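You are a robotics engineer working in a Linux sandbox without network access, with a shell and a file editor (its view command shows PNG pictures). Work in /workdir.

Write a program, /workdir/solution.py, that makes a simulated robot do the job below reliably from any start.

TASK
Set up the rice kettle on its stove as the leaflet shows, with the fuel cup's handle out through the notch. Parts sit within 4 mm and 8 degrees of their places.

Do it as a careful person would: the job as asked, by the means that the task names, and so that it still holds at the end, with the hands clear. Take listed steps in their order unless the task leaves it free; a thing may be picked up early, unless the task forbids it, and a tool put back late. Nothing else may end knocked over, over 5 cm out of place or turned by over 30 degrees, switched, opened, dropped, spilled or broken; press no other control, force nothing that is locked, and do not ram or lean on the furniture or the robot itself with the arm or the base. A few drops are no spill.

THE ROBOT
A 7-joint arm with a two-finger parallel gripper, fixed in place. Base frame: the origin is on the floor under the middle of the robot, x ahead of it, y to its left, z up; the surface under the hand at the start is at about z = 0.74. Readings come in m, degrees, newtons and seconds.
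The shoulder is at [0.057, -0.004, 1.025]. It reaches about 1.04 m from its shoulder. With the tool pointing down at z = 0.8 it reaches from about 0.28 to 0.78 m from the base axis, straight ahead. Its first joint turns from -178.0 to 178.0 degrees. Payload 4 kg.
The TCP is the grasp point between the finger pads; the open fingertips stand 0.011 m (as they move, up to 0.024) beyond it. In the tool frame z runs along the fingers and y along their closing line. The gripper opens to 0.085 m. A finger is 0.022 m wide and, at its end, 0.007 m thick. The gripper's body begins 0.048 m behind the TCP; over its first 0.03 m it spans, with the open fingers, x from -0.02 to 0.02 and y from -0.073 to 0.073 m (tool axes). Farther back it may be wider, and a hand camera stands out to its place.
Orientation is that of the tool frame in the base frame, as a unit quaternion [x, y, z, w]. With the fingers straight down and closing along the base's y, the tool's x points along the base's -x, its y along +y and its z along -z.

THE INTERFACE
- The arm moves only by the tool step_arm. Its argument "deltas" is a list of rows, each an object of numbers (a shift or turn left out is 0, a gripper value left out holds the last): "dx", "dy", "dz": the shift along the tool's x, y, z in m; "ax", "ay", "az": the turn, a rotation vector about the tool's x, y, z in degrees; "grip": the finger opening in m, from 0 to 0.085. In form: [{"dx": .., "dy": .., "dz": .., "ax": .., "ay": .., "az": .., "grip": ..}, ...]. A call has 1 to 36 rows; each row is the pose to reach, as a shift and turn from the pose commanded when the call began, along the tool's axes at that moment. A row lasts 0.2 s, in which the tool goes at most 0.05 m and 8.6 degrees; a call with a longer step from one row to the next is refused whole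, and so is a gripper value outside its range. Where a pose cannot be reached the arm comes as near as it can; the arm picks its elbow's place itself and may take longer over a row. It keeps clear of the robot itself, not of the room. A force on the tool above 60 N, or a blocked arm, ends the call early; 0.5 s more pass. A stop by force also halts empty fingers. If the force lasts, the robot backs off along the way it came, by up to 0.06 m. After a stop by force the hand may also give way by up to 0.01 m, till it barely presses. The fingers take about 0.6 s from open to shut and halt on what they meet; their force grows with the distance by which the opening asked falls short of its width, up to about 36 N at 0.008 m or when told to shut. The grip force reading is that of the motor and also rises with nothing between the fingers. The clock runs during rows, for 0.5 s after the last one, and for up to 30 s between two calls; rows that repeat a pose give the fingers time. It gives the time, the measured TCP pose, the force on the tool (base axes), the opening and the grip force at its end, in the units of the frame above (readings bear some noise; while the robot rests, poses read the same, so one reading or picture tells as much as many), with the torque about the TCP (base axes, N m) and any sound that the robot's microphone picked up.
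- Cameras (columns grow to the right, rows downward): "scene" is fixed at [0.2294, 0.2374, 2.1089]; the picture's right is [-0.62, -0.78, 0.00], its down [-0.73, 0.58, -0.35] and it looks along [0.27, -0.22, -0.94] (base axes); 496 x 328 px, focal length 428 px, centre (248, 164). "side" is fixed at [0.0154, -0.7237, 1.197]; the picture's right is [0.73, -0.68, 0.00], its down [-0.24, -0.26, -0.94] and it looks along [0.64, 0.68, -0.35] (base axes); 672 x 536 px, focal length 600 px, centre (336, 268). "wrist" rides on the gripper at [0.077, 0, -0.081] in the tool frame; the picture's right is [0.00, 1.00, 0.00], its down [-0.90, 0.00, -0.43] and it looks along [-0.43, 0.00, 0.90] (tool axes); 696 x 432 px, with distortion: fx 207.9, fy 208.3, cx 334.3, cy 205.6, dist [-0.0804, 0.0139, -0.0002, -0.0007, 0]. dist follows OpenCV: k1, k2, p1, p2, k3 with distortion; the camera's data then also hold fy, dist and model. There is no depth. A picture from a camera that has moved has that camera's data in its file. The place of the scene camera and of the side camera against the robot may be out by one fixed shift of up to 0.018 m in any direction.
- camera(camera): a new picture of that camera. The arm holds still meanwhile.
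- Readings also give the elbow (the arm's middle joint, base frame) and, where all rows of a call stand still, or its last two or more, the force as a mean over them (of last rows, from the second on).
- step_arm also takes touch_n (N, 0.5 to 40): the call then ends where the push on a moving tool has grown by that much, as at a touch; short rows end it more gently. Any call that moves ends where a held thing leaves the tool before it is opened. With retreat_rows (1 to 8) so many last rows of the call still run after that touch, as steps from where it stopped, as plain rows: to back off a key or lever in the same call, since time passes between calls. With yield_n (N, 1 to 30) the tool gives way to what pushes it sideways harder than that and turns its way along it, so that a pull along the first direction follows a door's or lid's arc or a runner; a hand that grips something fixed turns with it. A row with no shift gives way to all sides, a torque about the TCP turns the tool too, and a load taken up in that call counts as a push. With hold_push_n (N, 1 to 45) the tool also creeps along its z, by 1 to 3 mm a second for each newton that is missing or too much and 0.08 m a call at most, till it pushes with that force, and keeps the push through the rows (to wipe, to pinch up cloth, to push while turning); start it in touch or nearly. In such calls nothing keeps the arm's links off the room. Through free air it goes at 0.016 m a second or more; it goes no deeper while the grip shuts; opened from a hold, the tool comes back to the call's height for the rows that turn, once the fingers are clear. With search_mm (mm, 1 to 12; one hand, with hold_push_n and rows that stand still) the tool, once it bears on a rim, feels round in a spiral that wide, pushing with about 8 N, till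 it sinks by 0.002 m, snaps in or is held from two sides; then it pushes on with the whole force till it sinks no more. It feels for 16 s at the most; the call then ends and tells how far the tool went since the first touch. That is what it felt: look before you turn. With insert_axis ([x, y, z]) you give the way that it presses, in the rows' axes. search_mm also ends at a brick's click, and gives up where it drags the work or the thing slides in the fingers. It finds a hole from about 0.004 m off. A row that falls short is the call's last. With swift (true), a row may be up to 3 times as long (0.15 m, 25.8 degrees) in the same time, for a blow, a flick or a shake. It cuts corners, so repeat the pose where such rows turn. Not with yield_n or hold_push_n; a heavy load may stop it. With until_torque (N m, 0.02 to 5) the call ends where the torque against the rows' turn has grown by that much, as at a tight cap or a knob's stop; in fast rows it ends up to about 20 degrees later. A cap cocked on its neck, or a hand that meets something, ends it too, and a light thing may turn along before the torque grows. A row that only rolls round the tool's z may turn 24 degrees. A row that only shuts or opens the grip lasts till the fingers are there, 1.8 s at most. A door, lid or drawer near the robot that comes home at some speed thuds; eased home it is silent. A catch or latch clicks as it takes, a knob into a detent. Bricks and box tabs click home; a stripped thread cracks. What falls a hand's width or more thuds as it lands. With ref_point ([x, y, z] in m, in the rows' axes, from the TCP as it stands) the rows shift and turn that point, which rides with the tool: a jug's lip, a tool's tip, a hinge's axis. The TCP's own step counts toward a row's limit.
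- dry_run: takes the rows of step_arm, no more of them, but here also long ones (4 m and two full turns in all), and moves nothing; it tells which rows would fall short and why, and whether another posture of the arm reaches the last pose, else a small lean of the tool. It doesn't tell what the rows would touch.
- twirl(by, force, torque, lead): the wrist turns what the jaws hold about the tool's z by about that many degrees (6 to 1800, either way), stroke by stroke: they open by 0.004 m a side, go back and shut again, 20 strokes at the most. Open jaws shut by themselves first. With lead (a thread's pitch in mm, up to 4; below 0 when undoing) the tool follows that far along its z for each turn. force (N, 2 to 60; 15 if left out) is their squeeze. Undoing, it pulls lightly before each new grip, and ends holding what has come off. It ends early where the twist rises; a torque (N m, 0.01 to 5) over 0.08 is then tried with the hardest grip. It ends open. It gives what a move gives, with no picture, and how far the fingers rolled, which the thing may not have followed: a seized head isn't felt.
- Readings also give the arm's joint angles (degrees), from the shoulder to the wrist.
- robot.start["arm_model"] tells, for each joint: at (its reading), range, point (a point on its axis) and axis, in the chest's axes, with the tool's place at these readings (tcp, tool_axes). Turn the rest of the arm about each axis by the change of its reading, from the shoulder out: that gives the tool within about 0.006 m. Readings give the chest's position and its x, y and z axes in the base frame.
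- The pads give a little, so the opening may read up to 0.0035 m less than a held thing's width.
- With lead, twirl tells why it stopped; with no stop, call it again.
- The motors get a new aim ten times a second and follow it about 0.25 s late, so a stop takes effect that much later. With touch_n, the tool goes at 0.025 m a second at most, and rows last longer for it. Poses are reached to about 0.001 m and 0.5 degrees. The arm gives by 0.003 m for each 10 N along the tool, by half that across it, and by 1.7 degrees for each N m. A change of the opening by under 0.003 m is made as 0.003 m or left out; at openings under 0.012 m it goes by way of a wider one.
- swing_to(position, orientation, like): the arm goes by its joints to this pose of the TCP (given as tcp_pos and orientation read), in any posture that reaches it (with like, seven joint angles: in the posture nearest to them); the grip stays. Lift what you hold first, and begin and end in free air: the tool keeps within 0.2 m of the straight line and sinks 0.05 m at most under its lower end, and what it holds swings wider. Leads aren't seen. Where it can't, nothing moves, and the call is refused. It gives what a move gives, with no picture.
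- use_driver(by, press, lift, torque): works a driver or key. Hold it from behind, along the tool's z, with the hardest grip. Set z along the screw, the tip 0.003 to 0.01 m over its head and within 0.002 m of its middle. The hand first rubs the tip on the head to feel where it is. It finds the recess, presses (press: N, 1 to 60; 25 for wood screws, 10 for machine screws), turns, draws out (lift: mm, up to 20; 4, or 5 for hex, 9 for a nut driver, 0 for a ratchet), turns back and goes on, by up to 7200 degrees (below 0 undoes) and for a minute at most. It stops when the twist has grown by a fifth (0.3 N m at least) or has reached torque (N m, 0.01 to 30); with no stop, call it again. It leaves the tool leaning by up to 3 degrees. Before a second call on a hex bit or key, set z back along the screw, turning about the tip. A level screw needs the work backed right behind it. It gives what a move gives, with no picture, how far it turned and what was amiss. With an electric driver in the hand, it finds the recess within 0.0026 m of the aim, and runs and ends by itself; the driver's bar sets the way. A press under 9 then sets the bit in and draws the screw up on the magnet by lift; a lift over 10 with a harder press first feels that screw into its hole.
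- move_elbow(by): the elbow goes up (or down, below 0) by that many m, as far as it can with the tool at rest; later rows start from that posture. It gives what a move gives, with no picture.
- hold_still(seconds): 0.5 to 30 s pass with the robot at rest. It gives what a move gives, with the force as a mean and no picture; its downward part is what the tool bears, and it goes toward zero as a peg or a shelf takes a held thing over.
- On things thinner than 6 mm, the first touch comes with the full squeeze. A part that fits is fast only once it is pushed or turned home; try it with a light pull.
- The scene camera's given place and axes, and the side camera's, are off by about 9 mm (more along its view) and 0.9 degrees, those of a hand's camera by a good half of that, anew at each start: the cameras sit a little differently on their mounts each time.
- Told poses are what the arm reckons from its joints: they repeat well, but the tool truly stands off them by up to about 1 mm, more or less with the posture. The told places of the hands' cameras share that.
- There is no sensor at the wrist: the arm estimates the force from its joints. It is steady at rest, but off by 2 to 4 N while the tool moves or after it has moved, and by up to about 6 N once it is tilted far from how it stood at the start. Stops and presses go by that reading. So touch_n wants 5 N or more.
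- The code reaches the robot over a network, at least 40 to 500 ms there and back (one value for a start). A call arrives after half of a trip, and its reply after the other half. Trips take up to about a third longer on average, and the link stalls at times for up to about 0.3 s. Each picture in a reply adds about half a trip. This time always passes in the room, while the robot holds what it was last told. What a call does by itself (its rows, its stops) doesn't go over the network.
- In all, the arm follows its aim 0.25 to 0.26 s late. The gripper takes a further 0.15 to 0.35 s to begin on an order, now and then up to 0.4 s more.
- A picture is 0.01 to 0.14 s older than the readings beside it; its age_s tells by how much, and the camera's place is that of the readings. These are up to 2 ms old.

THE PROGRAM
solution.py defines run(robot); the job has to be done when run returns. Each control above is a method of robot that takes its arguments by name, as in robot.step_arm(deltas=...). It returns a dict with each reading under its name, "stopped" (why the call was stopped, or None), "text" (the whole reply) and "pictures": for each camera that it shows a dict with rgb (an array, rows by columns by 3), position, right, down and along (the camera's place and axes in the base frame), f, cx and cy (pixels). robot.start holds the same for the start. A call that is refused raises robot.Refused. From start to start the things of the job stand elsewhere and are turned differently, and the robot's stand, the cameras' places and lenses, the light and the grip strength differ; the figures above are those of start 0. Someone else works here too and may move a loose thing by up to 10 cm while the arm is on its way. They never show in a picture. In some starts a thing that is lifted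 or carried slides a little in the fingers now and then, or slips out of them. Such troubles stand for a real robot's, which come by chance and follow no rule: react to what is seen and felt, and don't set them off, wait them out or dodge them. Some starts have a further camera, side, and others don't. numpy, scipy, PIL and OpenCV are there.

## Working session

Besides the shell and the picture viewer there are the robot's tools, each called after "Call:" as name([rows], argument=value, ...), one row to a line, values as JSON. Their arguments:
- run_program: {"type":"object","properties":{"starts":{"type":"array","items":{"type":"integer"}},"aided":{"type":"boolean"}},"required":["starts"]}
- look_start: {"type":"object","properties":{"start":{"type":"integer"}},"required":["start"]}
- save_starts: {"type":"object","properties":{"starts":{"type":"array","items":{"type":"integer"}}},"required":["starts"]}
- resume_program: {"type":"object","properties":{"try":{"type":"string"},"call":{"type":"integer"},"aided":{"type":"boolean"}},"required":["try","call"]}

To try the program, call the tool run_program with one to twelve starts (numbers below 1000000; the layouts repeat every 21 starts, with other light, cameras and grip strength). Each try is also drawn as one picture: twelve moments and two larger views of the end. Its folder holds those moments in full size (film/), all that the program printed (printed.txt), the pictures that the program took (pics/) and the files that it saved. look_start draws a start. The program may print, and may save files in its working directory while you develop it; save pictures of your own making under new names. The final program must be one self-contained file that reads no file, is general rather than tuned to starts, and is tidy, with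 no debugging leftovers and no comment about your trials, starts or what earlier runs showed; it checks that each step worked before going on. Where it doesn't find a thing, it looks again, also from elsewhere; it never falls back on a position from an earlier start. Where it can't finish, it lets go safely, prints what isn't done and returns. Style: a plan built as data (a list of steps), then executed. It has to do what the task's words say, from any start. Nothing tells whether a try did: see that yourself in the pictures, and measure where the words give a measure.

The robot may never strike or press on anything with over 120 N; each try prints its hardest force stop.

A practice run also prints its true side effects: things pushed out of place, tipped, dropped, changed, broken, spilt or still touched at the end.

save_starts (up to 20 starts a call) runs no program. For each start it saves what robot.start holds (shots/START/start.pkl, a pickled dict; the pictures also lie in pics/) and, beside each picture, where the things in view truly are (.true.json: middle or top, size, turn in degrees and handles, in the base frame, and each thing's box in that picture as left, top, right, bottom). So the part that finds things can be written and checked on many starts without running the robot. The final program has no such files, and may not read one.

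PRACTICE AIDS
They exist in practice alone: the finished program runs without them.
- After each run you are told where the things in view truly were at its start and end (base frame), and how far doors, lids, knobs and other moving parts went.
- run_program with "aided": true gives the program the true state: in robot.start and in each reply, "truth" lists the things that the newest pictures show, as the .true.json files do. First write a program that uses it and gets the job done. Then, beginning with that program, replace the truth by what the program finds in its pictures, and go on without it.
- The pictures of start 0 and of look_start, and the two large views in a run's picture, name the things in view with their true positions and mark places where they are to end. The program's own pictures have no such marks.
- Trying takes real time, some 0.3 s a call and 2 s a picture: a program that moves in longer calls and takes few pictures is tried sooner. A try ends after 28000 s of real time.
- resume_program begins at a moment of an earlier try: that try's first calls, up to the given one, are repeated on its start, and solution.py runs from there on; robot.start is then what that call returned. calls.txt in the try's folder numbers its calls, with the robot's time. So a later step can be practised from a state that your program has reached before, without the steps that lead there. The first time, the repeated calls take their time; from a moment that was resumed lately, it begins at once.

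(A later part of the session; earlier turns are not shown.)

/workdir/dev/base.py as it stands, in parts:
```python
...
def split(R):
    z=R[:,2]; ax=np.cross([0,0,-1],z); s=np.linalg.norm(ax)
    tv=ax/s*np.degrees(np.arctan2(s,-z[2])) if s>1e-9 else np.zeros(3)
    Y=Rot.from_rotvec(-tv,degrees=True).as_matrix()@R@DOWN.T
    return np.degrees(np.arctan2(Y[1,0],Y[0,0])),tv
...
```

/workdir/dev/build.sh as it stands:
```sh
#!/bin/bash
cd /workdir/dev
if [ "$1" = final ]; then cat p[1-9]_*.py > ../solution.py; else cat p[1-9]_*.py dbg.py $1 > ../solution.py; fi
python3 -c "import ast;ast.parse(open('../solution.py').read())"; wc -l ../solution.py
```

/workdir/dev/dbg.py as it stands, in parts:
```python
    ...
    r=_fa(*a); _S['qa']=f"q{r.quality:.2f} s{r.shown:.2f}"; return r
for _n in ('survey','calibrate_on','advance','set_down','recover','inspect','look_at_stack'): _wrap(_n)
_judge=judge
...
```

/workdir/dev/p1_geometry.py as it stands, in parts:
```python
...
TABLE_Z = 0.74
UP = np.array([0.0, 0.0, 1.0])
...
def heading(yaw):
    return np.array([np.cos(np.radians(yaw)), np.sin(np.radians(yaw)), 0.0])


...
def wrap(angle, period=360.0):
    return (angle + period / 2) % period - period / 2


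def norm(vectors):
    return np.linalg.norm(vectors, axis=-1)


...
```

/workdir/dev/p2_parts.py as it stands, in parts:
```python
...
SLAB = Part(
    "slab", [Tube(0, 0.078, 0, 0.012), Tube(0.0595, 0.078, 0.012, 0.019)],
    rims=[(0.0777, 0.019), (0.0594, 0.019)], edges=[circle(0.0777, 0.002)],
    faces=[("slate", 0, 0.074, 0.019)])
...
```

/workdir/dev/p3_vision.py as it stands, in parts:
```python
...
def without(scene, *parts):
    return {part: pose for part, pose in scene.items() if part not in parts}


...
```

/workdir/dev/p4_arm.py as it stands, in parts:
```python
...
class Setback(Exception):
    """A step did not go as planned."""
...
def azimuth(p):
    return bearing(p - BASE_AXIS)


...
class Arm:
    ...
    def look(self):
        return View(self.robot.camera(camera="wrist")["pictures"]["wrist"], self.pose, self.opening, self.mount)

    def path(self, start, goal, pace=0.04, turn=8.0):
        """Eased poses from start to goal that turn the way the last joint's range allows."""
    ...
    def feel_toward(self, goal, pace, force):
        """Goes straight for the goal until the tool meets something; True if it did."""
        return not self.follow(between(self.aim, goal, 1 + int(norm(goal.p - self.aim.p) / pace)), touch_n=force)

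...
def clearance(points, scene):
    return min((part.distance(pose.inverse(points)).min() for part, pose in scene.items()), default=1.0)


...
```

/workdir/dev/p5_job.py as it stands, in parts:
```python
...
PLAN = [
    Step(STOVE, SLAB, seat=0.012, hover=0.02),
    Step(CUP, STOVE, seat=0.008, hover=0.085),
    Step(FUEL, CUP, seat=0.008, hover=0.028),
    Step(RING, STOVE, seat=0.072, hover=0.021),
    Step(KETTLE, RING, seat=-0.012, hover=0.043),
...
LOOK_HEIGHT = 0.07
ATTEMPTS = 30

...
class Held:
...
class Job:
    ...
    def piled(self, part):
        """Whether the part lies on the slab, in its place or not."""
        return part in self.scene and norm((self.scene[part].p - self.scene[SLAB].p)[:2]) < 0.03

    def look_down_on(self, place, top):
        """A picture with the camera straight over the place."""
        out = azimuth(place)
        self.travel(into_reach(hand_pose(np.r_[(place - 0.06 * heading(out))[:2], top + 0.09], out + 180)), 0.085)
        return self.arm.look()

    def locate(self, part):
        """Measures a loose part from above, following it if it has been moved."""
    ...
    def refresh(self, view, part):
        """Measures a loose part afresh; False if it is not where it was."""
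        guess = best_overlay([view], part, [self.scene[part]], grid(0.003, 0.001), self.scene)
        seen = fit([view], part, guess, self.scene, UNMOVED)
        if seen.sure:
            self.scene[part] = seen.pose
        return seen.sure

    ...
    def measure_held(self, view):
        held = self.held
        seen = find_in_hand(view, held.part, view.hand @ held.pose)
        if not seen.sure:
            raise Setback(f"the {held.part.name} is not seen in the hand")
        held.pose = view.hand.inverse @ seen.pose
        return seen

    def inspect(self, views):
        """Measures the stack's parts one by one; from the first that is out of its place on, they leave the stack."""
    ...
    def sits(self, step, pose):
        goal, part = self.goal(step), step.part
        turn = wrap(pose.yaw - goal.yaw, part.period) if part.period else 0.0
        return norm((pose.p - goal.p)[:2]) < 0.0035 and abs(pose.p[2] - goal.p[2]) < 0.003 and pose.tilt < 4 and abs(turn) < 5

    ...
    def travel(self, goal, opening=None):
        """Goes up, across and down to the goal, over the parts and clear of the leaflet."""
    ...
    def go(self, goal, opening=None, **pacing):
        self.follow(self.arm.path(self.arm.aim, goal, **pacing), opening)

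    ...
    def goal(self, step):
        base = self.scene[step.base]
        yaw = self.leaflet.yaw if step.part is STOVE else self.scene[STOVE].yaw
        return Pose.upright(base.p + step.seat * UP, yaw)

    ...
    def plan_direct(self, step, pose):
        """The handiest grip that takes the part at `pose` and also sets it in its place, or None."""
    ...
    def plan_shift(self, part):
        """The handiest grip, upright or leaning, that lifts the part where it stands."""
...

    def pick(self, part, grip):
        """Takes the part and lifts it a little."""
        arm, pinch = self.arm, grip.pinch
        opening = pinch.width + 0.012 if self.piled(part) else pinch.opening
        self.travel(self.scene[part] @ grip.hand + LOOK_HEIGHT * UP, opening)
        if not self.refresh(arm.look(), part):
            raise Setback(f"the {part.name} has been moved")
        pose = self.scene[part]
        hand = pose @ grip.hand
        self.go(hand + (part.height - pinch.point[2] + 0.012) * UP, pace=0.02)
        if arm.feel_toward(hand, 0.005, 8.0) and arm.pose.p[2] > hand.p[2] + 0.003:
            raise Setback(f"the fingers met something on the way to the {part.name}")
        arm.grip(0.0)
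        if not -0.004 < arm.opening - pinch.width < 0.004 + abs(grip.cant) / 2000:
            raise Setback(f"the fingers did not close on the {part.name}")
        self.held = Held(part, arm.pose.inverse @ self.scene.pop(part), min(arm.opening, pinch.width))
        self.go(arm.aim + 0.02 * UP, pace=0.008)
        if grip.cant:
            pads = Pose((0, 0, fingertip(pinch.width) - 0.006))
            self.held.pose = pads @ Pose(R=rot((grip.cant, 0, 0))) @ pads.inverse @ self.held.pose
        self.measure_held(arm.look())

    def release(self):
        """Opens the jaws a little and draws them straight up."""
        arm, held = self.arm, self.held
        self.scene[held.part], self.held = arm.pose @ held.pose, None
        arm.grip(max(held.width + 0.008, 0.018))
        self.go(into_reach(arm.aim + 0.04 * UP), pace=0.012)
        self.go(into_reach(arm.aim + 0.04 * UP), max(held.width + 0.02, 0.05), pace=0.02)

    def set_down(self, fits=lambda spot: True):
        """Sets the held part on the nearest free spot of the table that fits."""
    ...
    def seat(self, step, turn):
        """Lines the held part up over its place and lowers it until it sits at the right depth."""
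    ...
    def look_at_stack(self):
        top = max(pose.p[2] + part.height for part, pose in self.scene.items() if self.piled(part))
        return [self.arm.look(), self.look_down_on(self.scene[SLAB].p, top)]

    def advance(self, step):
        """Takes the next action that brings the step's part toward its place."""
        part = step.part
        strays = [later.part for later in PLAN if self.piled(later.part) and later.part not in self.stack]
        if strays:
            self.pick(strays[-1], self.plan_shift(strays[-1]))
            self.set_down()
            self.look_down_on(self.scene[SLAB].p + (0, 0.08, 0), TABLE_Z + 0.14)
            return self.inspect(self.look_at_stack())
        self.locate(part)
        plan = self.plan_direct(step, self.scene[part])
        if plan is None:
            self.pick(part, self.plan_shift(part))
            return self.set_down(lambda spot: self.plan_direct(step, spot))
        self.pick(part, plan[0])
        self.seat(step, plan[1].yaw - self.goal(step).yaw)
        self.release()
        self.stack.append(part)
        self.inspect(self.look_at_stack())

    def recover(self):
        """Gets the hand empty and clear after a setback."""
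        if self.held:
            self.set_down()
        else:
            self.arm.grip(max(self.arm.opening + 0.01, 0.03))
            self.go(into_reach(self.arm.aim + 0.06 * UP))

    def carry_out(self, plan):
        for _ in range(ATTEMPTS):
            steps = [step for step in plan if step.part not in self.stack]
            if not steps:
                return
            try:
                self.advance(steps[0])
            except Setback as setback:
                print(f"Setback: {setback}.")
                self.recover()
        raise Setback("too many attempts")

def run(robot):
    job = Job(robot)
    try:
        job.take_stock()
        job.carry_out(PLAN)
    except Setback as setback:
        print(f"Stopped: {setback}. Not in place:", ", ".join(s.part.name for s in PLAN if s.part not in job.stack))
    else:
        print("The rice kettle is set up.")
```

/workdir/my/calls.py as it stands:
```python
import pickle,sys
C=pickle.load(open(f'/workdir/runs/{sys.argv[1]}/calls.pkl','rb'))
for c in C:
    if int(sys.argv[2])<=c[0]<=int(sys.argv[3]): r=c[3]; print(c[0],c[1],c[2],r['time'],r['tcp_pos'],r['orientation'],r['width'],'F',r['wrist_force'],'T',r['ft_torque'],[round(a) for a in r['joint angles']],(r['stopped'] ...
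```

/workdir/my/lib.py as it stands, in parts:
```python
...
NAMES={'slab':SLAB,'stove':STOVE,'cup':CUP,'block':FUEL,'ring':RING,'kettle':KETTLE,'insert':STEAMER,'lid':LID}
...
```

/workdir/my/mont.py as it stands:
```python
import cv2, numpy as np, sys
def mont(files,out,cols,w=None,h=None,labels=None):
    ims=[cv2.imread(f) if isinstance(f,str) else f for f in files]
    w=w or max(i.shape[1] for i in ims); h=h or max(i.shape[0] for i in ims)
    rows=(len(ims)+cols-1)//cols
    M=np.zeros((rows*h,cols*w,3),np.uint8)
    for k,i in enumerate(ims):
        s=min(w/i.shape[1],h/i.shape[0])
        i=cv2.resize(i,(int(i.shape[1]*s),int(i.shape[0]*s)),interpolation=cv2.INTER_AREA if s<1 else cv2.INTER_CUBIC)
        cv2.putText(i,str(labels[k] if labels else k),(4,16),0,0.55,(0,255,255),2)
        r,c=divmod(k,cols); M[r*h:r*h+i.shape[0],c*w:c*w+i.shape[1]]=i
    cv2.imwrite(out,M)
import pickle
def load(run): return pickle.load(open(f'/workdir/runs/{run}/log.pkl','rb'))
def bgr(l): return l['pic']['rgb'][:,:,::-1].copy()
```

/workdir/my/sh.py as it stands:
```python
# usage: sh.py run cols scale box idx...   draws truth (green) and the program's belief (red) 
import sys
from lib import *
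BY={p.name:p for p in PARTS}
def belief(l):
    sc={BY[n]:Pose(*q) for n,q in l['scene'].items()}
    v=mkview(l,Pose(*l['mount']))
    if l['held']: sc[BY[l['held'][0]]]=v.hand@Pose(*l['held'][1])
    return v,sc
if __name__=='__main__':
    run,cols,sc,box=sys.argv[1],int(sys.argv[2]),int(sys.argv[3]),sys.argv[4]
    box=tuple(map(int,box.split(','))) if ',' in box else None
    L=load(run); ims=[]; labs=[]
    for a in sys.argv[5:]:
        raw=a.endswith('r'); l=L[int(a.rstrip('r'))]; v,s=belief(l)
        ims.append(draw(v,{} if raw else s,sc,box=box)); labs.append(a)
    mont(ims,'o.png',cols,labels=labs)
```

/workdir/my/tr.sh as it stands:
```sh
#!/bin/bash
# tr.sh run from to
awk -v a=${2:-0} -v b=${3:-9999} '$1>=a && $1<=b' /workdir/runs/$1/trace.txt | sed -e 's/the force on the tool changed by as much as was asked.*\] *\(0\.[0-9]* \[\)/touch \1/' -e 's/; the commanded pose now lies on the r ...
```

```bash
cd /workdir/my; ls ../runs | tail -3; ./tr.sh 012_start4 170 200 | cut -c1-150; python3 calls.py 012_start4 183 194 | cut -c1-130; grep -h ' sits ' ../runs/012_*/trace.txt | cut -c1-120
```

```text
011_start8
012_start4
012_start8
172 322s pic 50 advance:steamer/seat
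172 322s stack [ 0.38 -0.46 0.01] err [ 0.3 0.1 -0.2]
175 330s seated steamer [ 0. -0.9 1.3] [-1.8, 0.2, 4.6]
179 336s pic 51 advance:steamer/look_at_stack
181 339s pic 52 advance:steamer/look_at_stack
181 339s stack [-0.47 -0.02 0.01] err [-1.1 0.1 1.1]
181 339s sits kettle True [0.2 0.6 0.2] tilt 0.5 turn 0.0 q0.70 s0.87 err [-0.6 0.4 0. ]
181 339s sits steamer True [ 0.1 -1. -0.3] tilt 0.8 turn -0.0 q0.62 s0.89 err [-1.1 0.1 -0.6]
183 343s pic 53 advance:lid/locate
185 346s pic 54 advance:lid/locate
185 346s locate lid [0.8311 -0.2998 0.7400 y165.7 t0.0] err [ 0.1 0.2 -0. ] -0.3 q0.60 s0.56
188 353s pic 55 advance:lid/pick
188 353s refresh True lid [0.8306 -0.2996 0.7400 y165.3 t0.0] err [-0.4 0.4 -0. ] -0.7 q0.66 s0.66
193 361s pic 56 advance:lid/pick
193 361s SETBACK measure_held the lid is not seen in the hand
194 364s # stopped in row 8: the held thing left the tool; the commanded pose is now the measured one [0.7263, -0.2517, 0.8226] 0.0 [-0.8, 1.9, -0.1]
194 364s SETBACK set_down the lid slipped out of the fingers
194 364s cpu 25
184 step_arm {} 345.9 [0.7175, -0.2551, 0.8722] [0.982, -0.187, 0.001, 0.002] 0.0853 F [-0.7, 1.1, 0.5] T [-0.09, -0.18, -0.09] [-
186 step_arm {} 351.5 [0.8073, -0.2937, 0.8782] [-0.602, 0.776, -0.149, 0.117] 0.0241 F [-2.6, 1.9, 0.7] T [-0.32, -0.4, 0.1] [-21
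187 step_arm {} 353.0 [0.8071, -0.2939, 0.8597] [-0.602, 0.775, -0.153, 0.117] 0.0241 F [-2.2, 0.5, 2.0] T [-0.09, -0.3, 0.24] [-2
189 step_arm {} 355.2 [0.8062, -0.2928, 0.8216] [-0.602, 0.775, -0.153, 0.117] 0.0241 F [-1.8, 1.1, 0.4] T [-0.22, -0.29, 0.16] [-
190 step_arm {'touch_n': 8.0} 357.5 [0.8065, -0.2935, 0.7902] [-0.596, 0.78, -0.151, 0.115] 0.0241 F [-1.9, 0.8, 1.0] T [-0.17, -0
191 step_arm {} 358.9 [0.8081, -0.2943, 0.7968] [-0.596, 0.779, -0.154, 0.117] 0.0119 F [-2.2, 0.5, 5.1] T [-0.21, -0.52, 0.02] [-
192 step_arm {} 360.8 [0.8066, -0.2934, 0.8109] [-0.596, 0.78, -0.151, 0.115] 0.0119 F [-2.5, 1.4, -2.2] T [-0.26, -0.6, -0.1] [-2
194 step_arm {} 364.1 [0.7263, -0.2517, 0.8226] [-0.606, 0.79, -0.077, 0.059] 0.0 F [-0.8, 1.9, -0.1] T [-0.16, -0.28, -0.04] [-19
 42    90s sits stove True [ 0.2 -0.1 -0.2] tilt 0.6 turn 0.9 q0.67 s0.64  err [-0.7 -0.3 -0.5] 0.9
 68   137s sits stove True [ 0.4  1.1 -0.2] tilt 0.6 turn 0.4 q0.64 s0.61  err [-0.5  1.  -0.5] 0.4
 68   137s sits fuel cup True [ 0.3  0.3 -0.3] tilt 0.4 turn 0.2 q0.58 s0.55  err [-0.2  0.1 -0.6] -0.5
 93   182s sits stove True [-0.1  0.8 -0.6] tilt 0.3 turn 0.1 q0.71 s0.63  err [-0.9  0.7 -0.8] 0.1
 93   182s sits fuel cup True [ 0.3 -0.1 -0.5] tilt 0.5 turn 0.3 q0.60 s0.61  err [-0.2 -0.1 -0.8] -0.7
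 93   182s sits fuel block True [-0.5 -0.3  0.2] tilt 0.8 turn 0.0 q0.84 s0.56  err [-0.1  0.4 -0.1]
118   224s sits fuel cup True [1.4 0.1 0.6] tilt 0.4 turn 0.3 q0.60 s0.56  err [ 0.4 -0.   0.3] -0.7
118   224s sits fuel block True [-0.6 -0.2  0.6] tilt 1.0 turn -0.0 q0.82 s0.55  err [0.  0.2 0.4]
118   224s sits ring True [0.5 0.2 0.2] tilt 0.2 turn 0.0 q0.82 s0.69  err [-0.5 -0.3 -0.1]
141   267s sits kettle True [0.5 0.9 0.3] tilt 0.6 turn 0.0 q0.71 s0.84  err [-0.1  0.7  0. ]
181   339s sits kettle True [0.2 0.6 0.2] tilt 0.5 turn 0.0 q0.70 s0.87  err [-0.6  0.4  0. ]
181   339s sits steamer True [ 0.1 -1.  -0.3] tilt 0.8 turn -0.0 q0.62 s0.89  err [-1.1  0.1 -0.6]
 44    88s sits stove True [-0.3 -0.4 -0.2] tilt 0.3 turn 1.7 q0.70 s0.62  err [ 0.  -0.6 -0.5] 0.2
 88   163s sits stove True [-0.1  0.1 -0.2] tilt 0.3 turn 1.2 q0.64 s0.57  err [-0.2 -0.  -0.5] -0.3
 88   163s sits fuel cup True [0.2 0.5 0.2] tilt 0.3 turn 1.6 q0.59 s0.56  err [-0.  -0.4 -0.1] 0.2
130   226s sits stove True [ 0.1  0.1 -0.1] tilt 0.2 turn 1.0 q0.68 s0.62  err [ 0.1 -0.2 -0.4] -0.5
130   226s sits fuel cup True [0.4 0.6 0.4] tilt 0.3 turn 1.8 q0.65 s0.53  err [ 0.3 -0.5  0.1] 0.2
130   226s sits fuel block True [1.1 0.4 0.2] tilt 0.9 turn 0.0 q0.83 s0.54  err [ 0.4 -0.8 -0.1]
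173   291s sits fuel cup True [-0.6  0.7 -0. ] tilt 0.1 turn 1.7 q0.63 s0.55  err [ 0.1 -0.6 -0.3] 0.1
173   291s sits fuel block True [1.1 0.3 0.2] tilt 0.2 turn -0.0 q0.76 s0.54  err [ 0.4 -0.8 -0.1]
173   291s sits ring True [0.4 0.  0.3] tilt 0.4 turn 0.0 q0.79 s0.68  err [ 0.1 -0.6  0. ]
198   329s sits kettle True [ 0.8 -0.4  0.4] tilt 0.4 turn -0.0 q0.74 s0.87  err [ 0.6 -0.9  0.1]
222   366s sits kettle True [ 2.4 -0.7  1.4] tilt 1.5 turn 0.0 q0.68 s0.84  err [ 2.2 -1.3  1.1]
222   366s sits steamer True [-2.4 -0.4  0.3] tilt 1.6 turn 0.0 q0.63 s0.73  err [-0.7 -0.6  0. ]
247   407s sits lid True [ 0.1 -0.6  0.3] tilt 0.5 turn 0.2 q0.73 s0.71  err [-0.2 -0.3  0. ] -0.3
```

```bash
cd /workdir/dev; cat > ed.py <<'E'
def sub(f,a,b,new):
    s=open(f).read(); i=s.index(a); j=s.index(b,i) if b else len(s)
    open(f,'w').write(s[:i]+new+s[j:])
def rep(f,a,b):
    s=open(f).read(); assert s.count(a)==1,(s.count(a),a); open(f,'w').write(s.replace(a,b))
E
python3 - <<'E'
from ed import *
f='p5_job.py'
sub(f,'    def pick(self','    def release(self','''    def reach_for(self, part, grip):
        """Brings the open fingers round the part."""
        arm, pinch = self.arm, grip.pinch
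        opening = pinch.width + 0.012 if self.piled(part) else pinch.opening
        self.travel(self.scene[part] @ grip.hand + LOOK_HEIGHT * UP, opening)
        if not self.refresh(arm.look(), part):
            raise Setback(f"the {part.name} has been moved")
        hand = self.scene[part] @ grip.hand
        self.go(hand + (part.height - pinch.point[2] + 0.012) * UP, pace=0.02)
        if arm.feel_toward(hand, 0.005, 8.0) and arm.pose.p[2] > hand.p[2] + 0.003:
            raise Setback(f"the fingers met something on the way to the {part.name}")

    def pick(self, part, grip):
        """Takes the part and lifts it a little."""
        arm, width = self.arm, grip.pinch.width
        self.reach_for(part, grip)
        opening = arm.opening
        arm.grip(0.0)
        if abs(arm.opening - width) > 0.004:
            arm.grip(opening)
            raise Setback(f"the fingers did not close on the {part.name}")
        self.held = Held(part, arm.pose.inverse @ self.scene.pop(part), min(arm.opening, width))
        self.go(arm.aim + 0.02 * UP, pace=0.008)
        self.measure_held(arm.look())

    def drag(self, step, grip):
        """Slides a part that is too far off for a square grip nearer, with the open fingers astride it."""
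        part = step.part
        pose, others = self.scene[part], without(self.scene, part)
        ways = [length * heading(azimuth(pose.p) + 180 + turn)
                for length, turn in product(np.arange(0.03, 0.2, 0.02), (0, 20, -20))]
        ways = [way for way in ways
                if all(clearance((pose + share * way)(part.skin), others) > 0.008 for share in (0.3, 0.6, 1.0))]
        if not ways:
            raise Setback(f"there is no room to slide the {part.name}")
        way = next((way for way in ways if self.plan_direct(step, pose + 0.8 * way)), ways[-1])
        self.reach_for(part, grip)
        self.go(self.arm.aim + way, pace=0.008)
        self.scene[part] += way
        self.go(self.arm.aim + -0.04 * self.arm.aim.R[:, 2], pace=0.012)

''')
sub(f,'    def advance(self','def run(robot)','''    def advance(self, step):
        """Takes the next action that brings the step's part toward its place."""
        part = step.part
        if self.held:
            return self.set_down()
        strays = [later.part for later in PLAN if self.piled(later.part) and later.part not in self.stack]
        if strays:
            self.pick(strays[-1], self.plan_shift(strays[-1]))
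            self.set_down()
            self.look_down_on(self.scene[SLAB].p + (0, 0.08, 0), TABLE_Z + 0.14)
            return self.inspect(self.look_at_stack())
        self.locate(part)
        plan = self.plan_direct(step, self.scene[part])
        if plan is None:
            grip = self.plan_shift(part)
            if grip.cant:
                return self.drag(step, grip)
            self.pick(part, grip)
            return self.set_down(lambda spot: self.plan_direct(step, spot))
        self.pick(part, plan[0])
        self.seat(step, plan[1].yaw - self.goal(step).yaw)
        self.release()
        self.stack.append(part)
        self.inspect(self.look_at_stack())

    def carry_out(self, plan):
        for _ in range(ATTEMPTS):
            steps = [step for step in plan if step.part not in self.stack]
            if not steps:
                return
            try:
                self.advance(steps[0])
            except Setback as setback:
                print(f"Setback: {setback}.")
        raise Setback("too many attempts")


''')
rep(f,"abs(pose.p[2] - goal.p[2]) < 0.003 and pose.tilt < 4","abs(pose.p[2] - goal.p[2]) < 0.0025 and pose.tilt < 3")
rep(f,"ATTEMPTS = 30","ATTEMPTS = 20")
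rep('dbg.py',"'advance','set_down'","'advance','drag','set_down'")
E
./build.sh
```

```text
1350 ../solution.py
```

Call:
run_program(starts=[4,11,12,13,14,15,16,17,18,19], aided=true)

```text
start 4: the program ran to its end; ended at 466 s after 244 calls; force stops 0; side effects: none; picture: runs/013_start4/film.png
truly, at the start (base frame, m): round stove slab middle [0.734, 0.004, 0.749], turned -101.0 degrees; clay stove middle [0.427, 0.035, 0.78], turned -83.0 degrees; iron fuel cup middle [0.447, 0.269, 0.753], turned -130.0 degrees; blue fuel block middle [0.678, -0.174, 0.755], turned 105.0 degrees; iron stove ring middle [0.697, 0.237, 0.749], turned 153.0 degrees; flanged rice kettle middle [0.521, -0.168, 0.776], turned 80.0 degrees; steamer insert middle [0.71, -0.317, 0.755], turned 89.0 degrees; wooden kettle lid middle [0.831, -0.3, 0.761], turned -104.0 degrees
truly, at the end (base frame, m): round stove slab middle [0.734, 0.004, 0.749], turned -101.0 degrees; clay stove middle [0.734, 0.005, 0.792], turned -89.0 degrees; iron fuel cup middle [0.7, 0.005, 0.773], turned -90.0 degrees; blue fuel block middle [0.736, 0.005, 0.783], turned 121.0 degrees; iron stove ring middle [0.734, 0.004, 0.833], turned 134.0 degrees; flanged rice kettle middle [0.734, 0.005, 0.848], turned 109.0 degrees; steamer insert middle [0.734, 0.006, 0.861], turned 119.0 degrees; wooden kettle lid middle [0.733, 0.005, 0.899], turned -89.0 degrees; leaflet middle [1.0, 0.082, 0.873], turned -90.0 degrees
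Setback: the fuel cup slipped out of the fingers.
Setback: the stack is not where it was.
The rice kettle is set up.

start 11: the program ran to its end; ended at 22 s after 11 calls; force stops 0; side effects: none; picture: runs/013_start11/film.png
truly, at the start (base frame, m): round stove slab middle [0.517, -0.038, 0.749], turned 91.0 degrees; clay stove middle [0.342, 0.029, 0.78], turned 27.0 degrees; iron fuel cup middle [0.737, 0.211, 0.753], turned 150.0 degrees; blue fuel block middle [0.78, -0.325, 0.755], turned -105.0 degrees; iron stove ring middle [0.742, 0.062, 0.749], turned -96.0 degrees; flanged rice kettle middle [0.471, -0.258, 0.776], turned 65.0 degrees; steamer insert middle [0.585, -0.469, 0.755], turned -45.0 degrees; wooden kettle lid middle [0.737, -0.222, 0.761], turned -98.0 degrees
truly, at the end (base frame, m): round stove slab middle [0.517, -0.038, 0.749], turned 91.0 degrees; clay stove middle [0.342, 0.029, 0.78], turned 27.0 degrees; iron fuel cup middle [0.737, 0.211, 0.753], turned 150.0 degrees; blue fuel block middle [0.78, -0.325, 0.755], turned -105.0 degrees; iron stove ring middle [0.742, 0.062, 0.749], turned -96.0 degrees; flanged rice kettle middle [0.471, -0.258, 0.776], turned 65.0 degrees; steamer insert middle [0.585, -0.469, 0.755], turned -45.0 degrees; wooden kettle lid middle [0.737, -0.222, 0.761], turned -98.0 degrees
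Stopped: the arm did not reach its pose. Not in place: stove, fuel cup, fuel block, ring, kettle, steamer, lid

start 12: the program ran to its end; ended at 519 s after 239 calls; force stops 0; side effects: none; picture: runs/013_start12/film.png
truly, at the start (base frame, m): round stove slab middle [0.633, 0.166, 0.749], turned 10.0 degrees; clay stove middle [0.54, 0.362, 0.78], turned 103.0 degrees; iron fuel cup middle [0.435, 0.586, 0.753], turned 175.0 degrees; blue fuel block middle [0.426, -0.216, 0.755], turned 107.0 degrees; iron stove ring middle [0.715, 0.441, 0.749], turned 119.0 degrees; flanged rice kettle middle [0.572, -0.035, 0.776], turned 128.0 degrees; steamer insert middle [0.649, -0.246, 0.755], turned -19.0 degrees; wooden kettle lid middle [0.758, -0.043, 0.761], turned -121.0 degrees
truly, at the end (base frame, m): round stove slab middle [0.633, 0.166, 0.749], turned 10.0 degrees; clay stove middle [0.633, 0.166, 0.792], turned -90.0 degrees; iron fuel cup middle [0.597, 0.165, 0.773], turned -89.0 degrees; blue fuel block middle [0.634, 0.166, 0.783], turned 153.0 degrees; iron stove ring middle [0.632, 0.166, 0.833], turned 95.0 degrees; flanged rice kettle middle [0.632, 0.166, 0.848], turned 142.0 degrees; steamer insert middle [0.633, 0.166, 0.861], turned 24.0 degrees; wooden kettle lid middle [0.632, 0.166, 0.899], turned -90.0 degrees; leaflet middle [0.949, 0.148, 0.873], turned -88.0 degrees
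Setback: the fingers did not close on the fuel cup.
The rice kettle is set up.

start 13: the program ran to its end; ended at 366 s after 213 calls; force stops 0; side effects: none; picture: runs/013_start13/film.png
truly, at the start (base frame, m): round stove slab middle [0.517, -0.029, 0.749], turned 79.0 degrees; clay stove middle [0.544, 0.185, 0.78], turned -59.0 degrees; iron fuel cup middle [0.602, 0.341, 0.753], turned 61.0 degrees; blue fuel block middle [0.517, -0.339, 0.755], turned 174.0 degrees; iron stove ring middle [0.724, 0.088, 0.749], turned -177.0 degrees; flanged rice kettle middle [0.505, -0.234, 0.776], turned 175.0 degrees; steamer insert middle [0.7, -0.335, 0.755], turned 62.0 degrees; wooden kettle lid middle [0.701, -0.115, 0.761], turned 96.0 degrees
truly, at the end (base frame, m): round stove slab middle [0.517, -0.029, 0.749], turned 79.0 degrees; clay stove middle [0.517, -0.029, 0.792], turned -89.0 degrees; iron fuel cup middle [0.482, -0.029, 0.773], turned -89.0 degrees; blue fuel block middle [0.518, -0.029, 0.783], turned -155.0 degrees; iron stove ring middle [0.516, -0.029, 0.833], turned 166.0 degrees; flanged rice kettle middle [0.516, -0.03, 0.848], turned -158.0 degrees; steamer insert middle [0.516, -0.029, 0.861], turned 95.0 degrees; wooden kettle lid middle [0.516, -0.03, 0.899], turned 91.0 degrees
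The rice kettle is set up.

start 14: the program ran to its end; ended at 400 s after 226 calls; force stops 0; side effects: none; picture: runs/013_start14/film.png
truly, at the start (base frame, m): round stove slab middle [0.681, 0.068, 0.749], turned 1.0 degrees; clay stove middle [0.452, 0.102, 0.78], turned 87.0 degrees; iron fuel cup middle [0.643, 0.434, 0.753], turned 94.0 degrees; blue fuel block middle [0.539, -0.338, 0.755], turned 110.0 degrees; iron stove ring middle [0.629, 0.269, 0.749], turned -110.0 degrees; flanged rice kettle middle [0.562, -0.184, 0.776], turned 105.0 degrees; steamer insert middle [0.713, -0.349, 0.755], turned -179.0 degrees; wooden kettle lid middle [0.708, -0.168, 0.761], turned -5.0 degrees
truly, at the end (base frame, m): round stove slab middle [0.681, 0.068, 0.749], turned 1.0 degrees; clay stove middle [0.682, 0.067, 0.792], turned -92.0 degrees; iron fuel cup middle [0.647, 0.068, 0.773], turned -91.0 degrees; blue fuel block middle [0.683, 0.066, 0.783], turned 152.0 degrees; iron stove ring middle [0.681, 0.067, 0.833], turned -127.0 degrees; flanged rice kettle middle [0.682, 0.067, 0.848], turned 133.0 degrees; steamer insert middle [0.682, 0.067, 0.861], turned -132.0 degrees; wooden kettle lid middle [0.683, 0.067, 0.899], turned 88.0 degrees; leaflet middle [0.956, 0.073, 0.873], turned -91.0 degrees
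The rice kettle is set up.

start 15: the program ran to its end; ended at 408 s after 216 calls; force stops 0; side effects: none; picture: runs/013_start15/film.png
truly, at the start (base frame, m): round stove slab middle [0.565, 0.158, 0.749], turned 179.0 degrees; clay stove middle [0.436, 0.341, 0.78], turned 18.0 degrees; iron fuel cup middle [0.398, 0.508, 0.753], turned -162.0 degrees; blue fuel block middle [0.544, 0.003, 0.755], turned -116.0 degrees; iron stove ring middle [0.734, 0.405, 0.749], turned 94.0 degrees; flanged rice kettle middle [0.405, 0.031, 0.776], turned -87.0 degrees; steamer insert middle [0.518, -0.209, 0.755], turned 169.0 degrees; wooden kettle lid middle [0.712, -0.098, 0.761], turned 59.0 degrees
truly, at the end (base frame, m): round stove slab middle [0.565, 0.158, 0.749], turned 179.0 degrees; clay stove middle [0.565, 0.158, 0.792], turned -88.0 degrees; iron fuel cup middle [0.531, 0.157, 0.773], turned -88.0 degrees; blue fuel block middle [0.567, 0.158, 0.783], turned -109.0 degrees; iron stove ring middle [0.565, 0.157, 0.833], turned 74.0 degrees; flanged rice kettle middle [0.565, 0.157, 0.848], turned -68.0 degrees; steamer insert middle [0.566, 0.157, 0.861], turned -147.0 degrees; wooden kettle lid middle [0.565, 0.158, 0.899], turned 91.0 degrees
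Setback: the fingers did not close on the fuel block.
The rice kettle is set up.

start 16: the program ran to its end; ended at 361 s after 222 calls; force stops 0; side effects: none; picture: runs/013_start16/film.png
truly, at the start (base frame, m): round stove slab middle [0.53, -0.035, 0.749], turned -90.0 degrees; clay stove middle [0.75, 0.009, 0.78], turned 2.0 degrees; iron fuel cup middle [0.607, 0.285, 0.753], turned -64.0 degrees; blue fuel block middle [0.507, -0.393, 0.755], turned -180.0 degrees; iron stove ring middle [0.55, 0.144, 0.749], turned -174.0 degrees; flanged rice kettle middle [0.496, -0.25, 0.776], turned 81.0 degrees; steamer insert middle [0.697, -0.431, 0.755], turned 85.0 degrees; wooden kettle lid middle [0.698, -0.235, 0.761], turned 44.0 degrees; leaflet middle [0.933, 0.016, 0.873], turned -92.0 degrees
truly, at the end (base frame, m): round stove slab middle [0.53, -0.035, 0.749], turned -90.0 degrees; clay stove middle [0.53, -0.035, 0.792], turned -93.0 degrees; iron fuel cup middle [0.495, -0.034, 0.773], turned -92.0 degrees; blue fuel block middle [0.532, -0.035, 0.783], turned -139.0 degrees; iron stove ring middle [0.529, -0.034, 0.833], turned 171.0 degrees; flanged rice kettle middle [0.53, -0.034, 0.848], turned 109.0 degrees; steamer insert middle [0.53, -0.035, 0.861], turned 119.0 degrees; wooden kettle lid middle [0.529, -0.034, 0.899], turned 87.0 degrees
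The rice kettle is set up.

start 17: the program ran to its end; ended at 406 s after 235 calls; force stops 0; side effects: none; picture: runs/013_start17/film.png
truly, at the start (base frame, m): round stove slab middle [0.502, 0.103, 0.749], turned 179.0 degrees; clay stove middle [0.455, 0.282, 0.78], turned -73.0 degrees; iron fuel cup middle [0.615, 0.277, 0.753], turned 29.0 degrees; blue fuel block middle [0.785, -0.045, 0.755], turned 102.0 degrees; iron stove ring middle [0.731, 0.102, 0.749], turned -32.0 degrees; flanged rice kettle middle [0.458, -0.121, 0.776], turned -9.0 degrees; steamer insert middle [0.667, -0.227, 0.755], turned -69.0 degrees; wooden kettle lid middle [0.625, -0.077, 0.761], turned 33.0 degrees
truly, at the end (base frame, m): round stove slab middle [0.502, 0.103, 0.749], turned 179.0 degrees; clay stove middle [0.502, 0.103, 0.792], turned -91.0 degrees; iron fuel cup middle [0.468, 0.104, 0.773], turned -90.0 degrees; blue fuel block middle [0.503, 0.104, 0.783], turned 114.0 degrees; iron stove ring middle [0.503, 0.103, 0.833], turned -20.0 degrees; flanged rice kettle middle [0.502, 0.103, 0.848], turned 55.0 degrees; steamer insert middle [0.503, 0.103, 0.861], turned -39.0 degrees; wooden kettle lid middle [0.502, 0.104, 0.899], turned 87.0 degrees
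Setback: the stack is not where it was.
The rice kettle is set up.

start 18: the program ran to its end; ended at 548 s after 304 calls; force stops 0; side effects: none; picture: runs/013_start18/film.png
truly, at the start (base frame, m): round stove slab middle [0.433, -0.185, 0.749], turned 124.0 degrees; clay stove middle [0.633, 0.124, 0.78], turned 85.0 degrees; iron fuel cup middle [0.517, -0.031, 0.753], turned 84.0 degrees; blue fuel block middle [0.585, -0.269, 0.755], turned -69.0 degrees; iron stove ring middle [0.566, 0.312, 0.749], turned 11.0 degrees; flanged rice kettle middle [0.762, -0.016, 0.776], turned 87.0 degrees; steamer insert middle [0.823, -0.401, 0.755], turned -168.0 degrees; wooden kettle lid middle [0.728, -0.28, 0.761], turned 175.0 degrees
truly, at the end (base frame, m): round stove slab middle [0.433, -0.185, 0.749], turned 124.0 degrees; clay stove middle [0.433, -0.185, 0.792], turned -90.0 degrees; iron fuel cup middle [0.398, -0.186, 0.773], turned -89.0 degrees; blue fuel block middle [0.434, -0.185, 0.783], turned -70.0 degrees; iron stove ring middle [0.433, -0.185, 0.833], turned -51.0 degrees; flanged rice kettle middle [0.434, -0.185, 0.848], turned 56.0 degrees; steamer insert middle [0.435, -0.185, 0.861], turned -161.0 degrees; wooden kettle lid middle [0.436, -0.185, 0.899], turned 90.0 degrees
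The rice kettle is set up.

start 19: the program ran to its end; ended at 393 s after 230 calls; force stops 0; side effects: none; picture: runs/013_start19/film.png
truly, at the start (base frame, m): round stove slab middle [0.708, -0.106, 0.749], turned -4.0 degrees; clay stove middle [0.47, -0.01, 0.78], turned 129.0 degrees; iron fuel cup middle [0.549, 0.175, 0.753], turned -170.0 degrees; blue fuel block middle [0.741, -0.479, 0.755], turned -72.0 degrees; iron stove ring middle [0.734, 0.149, 0.749], turned -120.0 degrees; flanged rice kettle middle [0.507, -0.213, 0.776], turned 87.0 degrees; steamer insert middle [0.541, -0.457, 0.755], turned -83.0 degrees; wooden kettle lid middle [0.707, -0.303, 0.761], turned -134.0 degrees
truly, at the end (base frame, m): round stove slab middle [0.708, -0.106, 0.749], turned -4.0 degrees; clay stove middle [0.708, -0.106, 0.792], turned -87.0 degrees; iron fuel cup middle [0.674, -0.109, 0.773], turned -85.0 degrees; blue fuel block middle [0.708, -0.106, 0.783], turned -50.0 degrees; iron stove ring middle [0.708, -0.106, 0.833], turned -147.0 degrees; flanged rice kettle middle [0.709, -0.105, 0.848], turned 106.0 degrees; steamer insert middle [0.709, -0.105, 0.861], turned -54.0 degrees; wooden kettle lid middle [0.708, -0.104, 0.899], turned -85.0 degrees; leaflet middle [0.994, -0.128, 0.873], turned -86.0 degrees
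Setback: the fuel cup slipped out of the fingers.
The rice kettle is set up.
```

```bash
cd /workdir/my; grep '#' ../runs/013_start11/trace.txt | cut -c1-260; python3 calls.py 013_start11 1 12 | sed 's/F \[.*T \[[^]]*\]//'; grep -h 'SETBACK\|heard' ../runs/013*/trace.txt ../runs/012_start8/trace.txt| cut -c1-170; for s in 4 17; do n=$(grep 'SETBACK refresh_stack' ../runs/013_start$s/trace.txt | awk '{print $1}'); ./tr.sh 013_start$s $((n-8)) $n; done; grep -h 'out of reach' ../runs/013*/trace.txt | cut -c1-200 | head -8; python3 slides.py 012 013
cat > moved.py <<'E'
import sys,os
from lib import *
for run in sorted(sum((glob.glob(f'/workdir/runs/{p}*') for p in sys.argv[1:]),[])):
    run=os.path.basename(run); last={}
    for i,l in enumerate(load(run)):
        for t in l['truth'] or []:
            n=t['name'].split()[-1]; c=np.array(t['centre'])
            if n in last and norm(c-last[n][0])>0.008 and NAMES.get(n) and not (l['held'] and l['held'][0]==NAMES[n].name) and not last[n][2]: print(run,i,l['tag'],n,(c-last[n][0]).round(3),round(wrap(t['yaw']-last[n][1])),'tilt',t.get('tilt'))
            if t.get('tilt',0)>12 and NAMES.get(n) and not l['held'] and not (n in last and last[n][3]>12): print(run,i,l['tag'],'TILT',n,c,t['tilt'])
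            last[n]=c,t['yaw'],bool(l['held'] and NAMES.get(n) and l['held'][0]==NAMES[n].name),t.get('tilt',0)
E
python3 moved.py 008 012 013
```

```text
 11    22s   # out of reach, approached as far as the arm can: row 6 (row 6: joint 1 at its end (1 is at the shoulder); short by 0.02 m and 0.0 degrees) [0.5025, 0.2826, 0.9908] 0.0853 [1.0, -0.4, -0.1]
1 step_arm {} 7.8 [0.4994, -0.3486, 1.0406] [0.762, -0.647, -0.001, 0.001] 0.0853  [124, -38, 148, 58, 20, 89, -52] 
2 step_arm {} 9.0 [0.4996, -0.3603, 1.0604] [-0.706, 0.708, -0.001, -0.001] 0.0853  [125, -39, 149, 52, 19, 93, -60] 
3 move_elbow {'by': 0.4} 10.3 [0.4997, -0.3603, 1.0606] [-0.706, 0.708, -0.001, -0.002] 0.0853  [130, -38, 162, 52, 11, 92, -55] 
5 step_arm {} 13.3 [0.4999, -0.0996, 1.0612] [-0.706, 0.708, -0.001, -0.001] 0.0853  [140, -22, 144, 81, 13, 81, -86] 
6 move_elbow {'by': 0.4} 15.0 [0.5, -0.0997, 1.0608] [-0.706, 0.708, -0.001, 0.0] 0.0853  [155, -20, 166, 80, 5, 80, -78] 
8 step_arm {} 18.0 [0.5185, 0.1603, 1.0608] [0.709, -0.705, -0.002, -0.001] 0.0853  [167, -31, 128, 74, 24, 86, -126] 
9 move_elbow {'by': 0.4} 19.1 [0.5184, 0.16, 1.061] [0.709, -0.705, -0.002, -0.001] 0.0853  [170, -29, 134, 74, 20, 85, -123] 
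11 step_arm {} 21.7 [0.5025, 0.2826, 0.9908] [-0.706, 0.708, 0.0, 0.004] 0.0853  [175, -55, 94, 76, 56, 94, -161] 
 11    22s SETBACK survey the arm did not reach its pose
 54   133s SETBACK pick the fingers did not close on the fuel cup
 77   161s SETBACK pick the fingers did not close on the fuel block
155   272s SETBACK refresh_stack the stack is not where it was
 52   107s SETBACK pick the fuel cup slipped out of the fingers
 53   112s SETBACK pick the fuel cup slipped out of the fingers
139   263s SETBACK refresh_stack the stack is not where it was
142   243s SETBACK seat the ring slipped out of the fingers
132 252s pic 39 advance:kettle/pick
132 252s refresh True kettle [0.5208 -0.1680 0.7400 y0.9 t0.0] err [-0.2 0. -0. ] q0.73 s0.74
137 260s pic 40 advance:kettle/pick
137 260s held [-0.4 0.9 0.3] [-0.4 -0.1 -0.2] q0.71 w 0.0051 err [0.2 1. 1.4]
137 260s pick kettle J [-4, 36, 21, 103, -18, 44, -100] lean 0
139 263s pic 41 advance:kettle/seat
139 263s held [0.2 0.3 6.5] [-0.2 0.2 -0. ] q0.75 w 0.0051 err [ 0. 0.9 -0.3]
139 263s SETBACK refresh_stack the stack is not where it was
148 262s pic 42 advance:kettle/pick
148 262s refresh True kettle [0.4581 -0.1210 0.7400 y5.1 t0.0] err [0.1 0. 0. ] q0.76 s0.74
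153 269s pic 43 advance:kettle/pick
153 269s held [-0.1 -0.2 -0.1] [-0.2 -0.1 -0. ] q0.80 w 0.0044 err [-0.4 1. 1.2]
153 269s pick kettle J [-10, 35, 15, 104, -12, 43, -113] lean 0
155 272s pic 44 advance:kettle/seat
155 272s held [ 0.3 -0.4 0.1] [0.1 0.3 0. ] q0.82 w 0.0044 err [-0.7 0.5 0.5]
155 272s SETBACK refresh_stack the stack is not where it was
 11    22s   # out of reach, approached as far as the arm can: row 6 (row 6: joint 1 at its end (1 is at the shoulder); short by 0.02 m and 0.0 degrees) [0.5025, 0.2826, 0.9908] 0.0853 [1.0, -0.4, -0.
012_start4 38 advance:kettle/pick first [-0.   1.6 14.8] tilt 2 w 0.0051
012_start4 50 advance:steamer/seat [-0.2 -0.6  0.2] tilt 1 1 yaw -4 w 0.016
012_start4 56 advance:lid/pick first [-0.3 -2.4 -5.2] tilt 22 w 0.0119
012_start8 11 advance:stove/seat [-0.1 -1.6  4.9] tilt 1 1 yaw 4 w 0.0089
012_start8 56 advance:steamer/seat [ 0.7 -0.1  0.5] tilt 0 0 yaw -4 w 0.0156
012_start8 62 advance:lid/pick first [-0.8 -1.3 12.6] tilt 0 w 0.048
013_start14 52 advance:steamer/seat [-0.1  0.1  1.4] tilt 0 1 yaw 5 w 0.0159
013_start16 11 advance:stove/seat [0.3 0.2 3.6] tilt 1 0 yaw 0 w 0.0073
013_start16 12 advance:stove/seat [-0.4  0.3  7.2] tilt 0 0 yaw 0 w 0.0073
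013_start16 42 advance:kettle/seat [-0.4 -0.4  5.3] tilt 0 0 yaw -3 w 0.004
013_start16 60 advance:lid/seat [ 1.  -0.3  4.6] tilt 0 0 yaw -1 w 0.048
013_start18 21 advance:fuel cup/seat [0.6 1.7 3. ] tilt 10 5 yaw 0 w 0.0141
013_start18 26 advance:fuel cup/pick first [0.9 0.4 4.5] tilt 9 w 0.0141
013_start18 34 advance:fuel cup/seat [-0.2  0.   4.3] tilt 1 5 yaw 0 w 0.0141
013_start18 67 advance:steamer/seat [ 0.1 -0.8  0.2] tilt 1 1 yaw -4 w 0.0157
013_start4 11 advance:stove/seat [-1.8  0.3 11.4] tilt 0 3 yaw 1 w 0.0075
013_start4 41 advance:kettle/seat [ 0.  -0.   5.8] tilt 1 0 yaw -2 w 0.0051
008_start0 15 locate:fuel cup/search/survey cup [0.067 0.044 0.001] -1 tilt 0
008_start9 25 locate:ring/search/survey ring [0.003 0.071 0.   ] 4 tilt 0
013_start12 17 advance:fuel cup/locate cup [-0.059 -0.041  0.001] -5 tilt 0
013_start15 24 advance:fuel block/locate block [-0.029 -0.05   0.   ] -9 tilt 0
013_start4 62 advance:lid/locate lid [-0.14   0.045  0.   ] -1 tilt 0
```

```bash
cd /workdir/my; python3 - <<'E'
import pickle,glob
for s in range(20):
    d=pickle.load(open(f'/workdir/shots/{s}/start.pkl','rb')); print(s,d['tcp_pos'],[round(a) for a in d['joint angles']])
import numpy as np
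for r in sorted(glob.glob('/workdir/runs/013*')):
    C=pickle.load(open(r+'/calls.pkl','rb')); J=np.array([c[3]['joint angles'] for c in C]); print(r[-8:],'J2 min',J[:,1].min(),'J3',J[:,2].min(),J[:,2].max(),'J7',J[:,6].min(),J[:,6].max(),'J6',J[:,5].min(),J[:,5].max(),'J4',J[:,3].max())
print([j['range'] for j in d['arm_model']['joints']] if isinstance(d['arm_model'],dict) and 'joints' in d['arm_model'] else d['arm_model'])
E
python3 sh.py 013_start4 2 1 - 41 40
```

```text
0 [0.3721, -0.2702, 1.0329] [-34, 15, 10, 91, -3, 74, -136]
1 [0.5016, -0.21, 1.0193] [-3, 28, 36, 79, -17, 78, -140]
2 [0.3898, 0.2877, 1.0105] [35, 20, -8, 89, 3, 71, 136]
3 [0.5303, -0.1184, 1.0055] [13, 30, 44, 82, -21, 77, -148]
4 [0.3844, -0.3526, 1.0212] [-36, 25, 18, 80, -8, 76, -126]
5 [0.4861, 0.1751, 1.0005] [-4, 28, -41, 85, 19, 74, 141]
6 [0.4927, 0.0636, 1.0228] [-26, 28, -54, 87, 23, 77, 151]
7 [0.3469, 0.3014, 1.0527] [46, 15, 0, 88, 0, 77, 134]
8 [0.5251, -0.1393, 1.0147] [9, 29, 43, 80, -20, 78, -146]
9 [0.3045, 0.3283, 0.9813] [49, 18, -5, 98, 2, 65, 125]
10 [0.3801, 0.3531, 1.0301] [52, 24, 8, 79, -3, 77, 135]
11 [0.4812, -0.0447, 1.0676] [125, -45, 83, 86, 45, 98, 143]
12 [0.4543, -0.1146, 1.081] [6, 14, 29, 85, -7, 83, -156]
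13 [0.3312, 0.3177, 1.0728] [49, 15, 0, 84, 0, 81, 131]
14 [0.5421, -0.0422, 1.0039] [22, 30, 44, 82, -21, 76, -157]
15 [0.4996, -0.2135, 1.0504] [-5, 27, 34, 74, -15, 83, -142]
16 [0.5386, 0.0765, 0.9875] [-22, 37, -55, 82, 30, 77, 146]
17 [0.4481, 0.1022, 1.0887] [-31, 26, -71, 83, 24, 88, 141]
18 [0.5139, -0.1755, 1.0457] [0, 27, 35, 76, -15, 82, -146]
19 [0.5354, -0.0925, 1.014] [14, 29, 42, 81, -19, 78, -152]
_start11 J2 min -55.4 J3 94.3 166.2 J7 -161.2 -52.1 J6 80.5 94.3 J4 80.8
_start12 J2 min 19.5 J3 -43.6 37.8 J7 -144.7 119.1 J6 32.9 98.4 J4 117.9
_start13 J2 min 10.6 J3 -36.9 59.3 J7 -106.6 139.7 J6 31.9 99.1 J4 121.5
_start14 J2 min 15.3 J3 -36.4 34.4 J7 -132.9 143.6 J6 39.6 98.6 J4 117.0
_start15 J2 min 9.5 J3 -48.7 37.5 J7 -135.4 112.5 J6 27.7 98.1 J4 127.2
_start16 J2 min 11.7 J3 -30.7 56.4 J7 -107.6 125.5 J6 26.8 100.2 J4 119.5
_start17 J2 min 9.4 J3 -36.1 49.9 J7 -113.8 128.2 J6 21.9 100.8 J4 124.2
_start18 J2 min 8.6 J3 -55.9 37.3 J7 -136.3 125.3 J6 1.3 98.9 J4 133.1
_start19 J2 min 15.8 J3 -32.5 48.7 J7 -133.0 116.2 J6 -1.9 98.9 J4 116.8
3_start4 J2 min 11.0 J3 -37.9 33.2 J7 -139.8 115.3 J6 23.4 100.0 J4 126.5
{'at': [14.32, 28.63, 41.51, 80.69, -19.06, 77.78, -152.44], 'range': [[-175.0, 175.0], [-126.0, 126.0], [-175.0, 175.0], [2.0, 145.0], [-175.0, 175.0], [-117.0, 117.0], [-175.0, 175.0]], 'point': [[0.06, 0.0, -0.1284], [0.0613, -0.0052, 0.0], [0.1606, 0.0135, 0.1847], [0.2607, 0.044, 0.3673], [0.4434, -0.0451, 0.321], [0.5352, -0.093, 0.2986], [0.5353, -0.0926, 0.1311]], 'axis': [[0.0, 0.0, 1.0], [-0.2473, 0.9689, 0.0], [-0.4643, -0.1185, -0.8777], [0.3785, 0.8694, -0.3176], [-0.8653, 0.4542, 0.2122], [0.465, 0.8853, 0.0016], [-0.0002, -0.0017, 1.0]], 'slides': [False, False, False, False, False, False, False], 'tcp': [0.5353, -0.0924, -0.0109],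 'tool_axes': [[-1.0, 0.0027, -0.0002], [0.0027, 1.0, 0.0017], [0.0002, 0.0017, -1.0]]}
```

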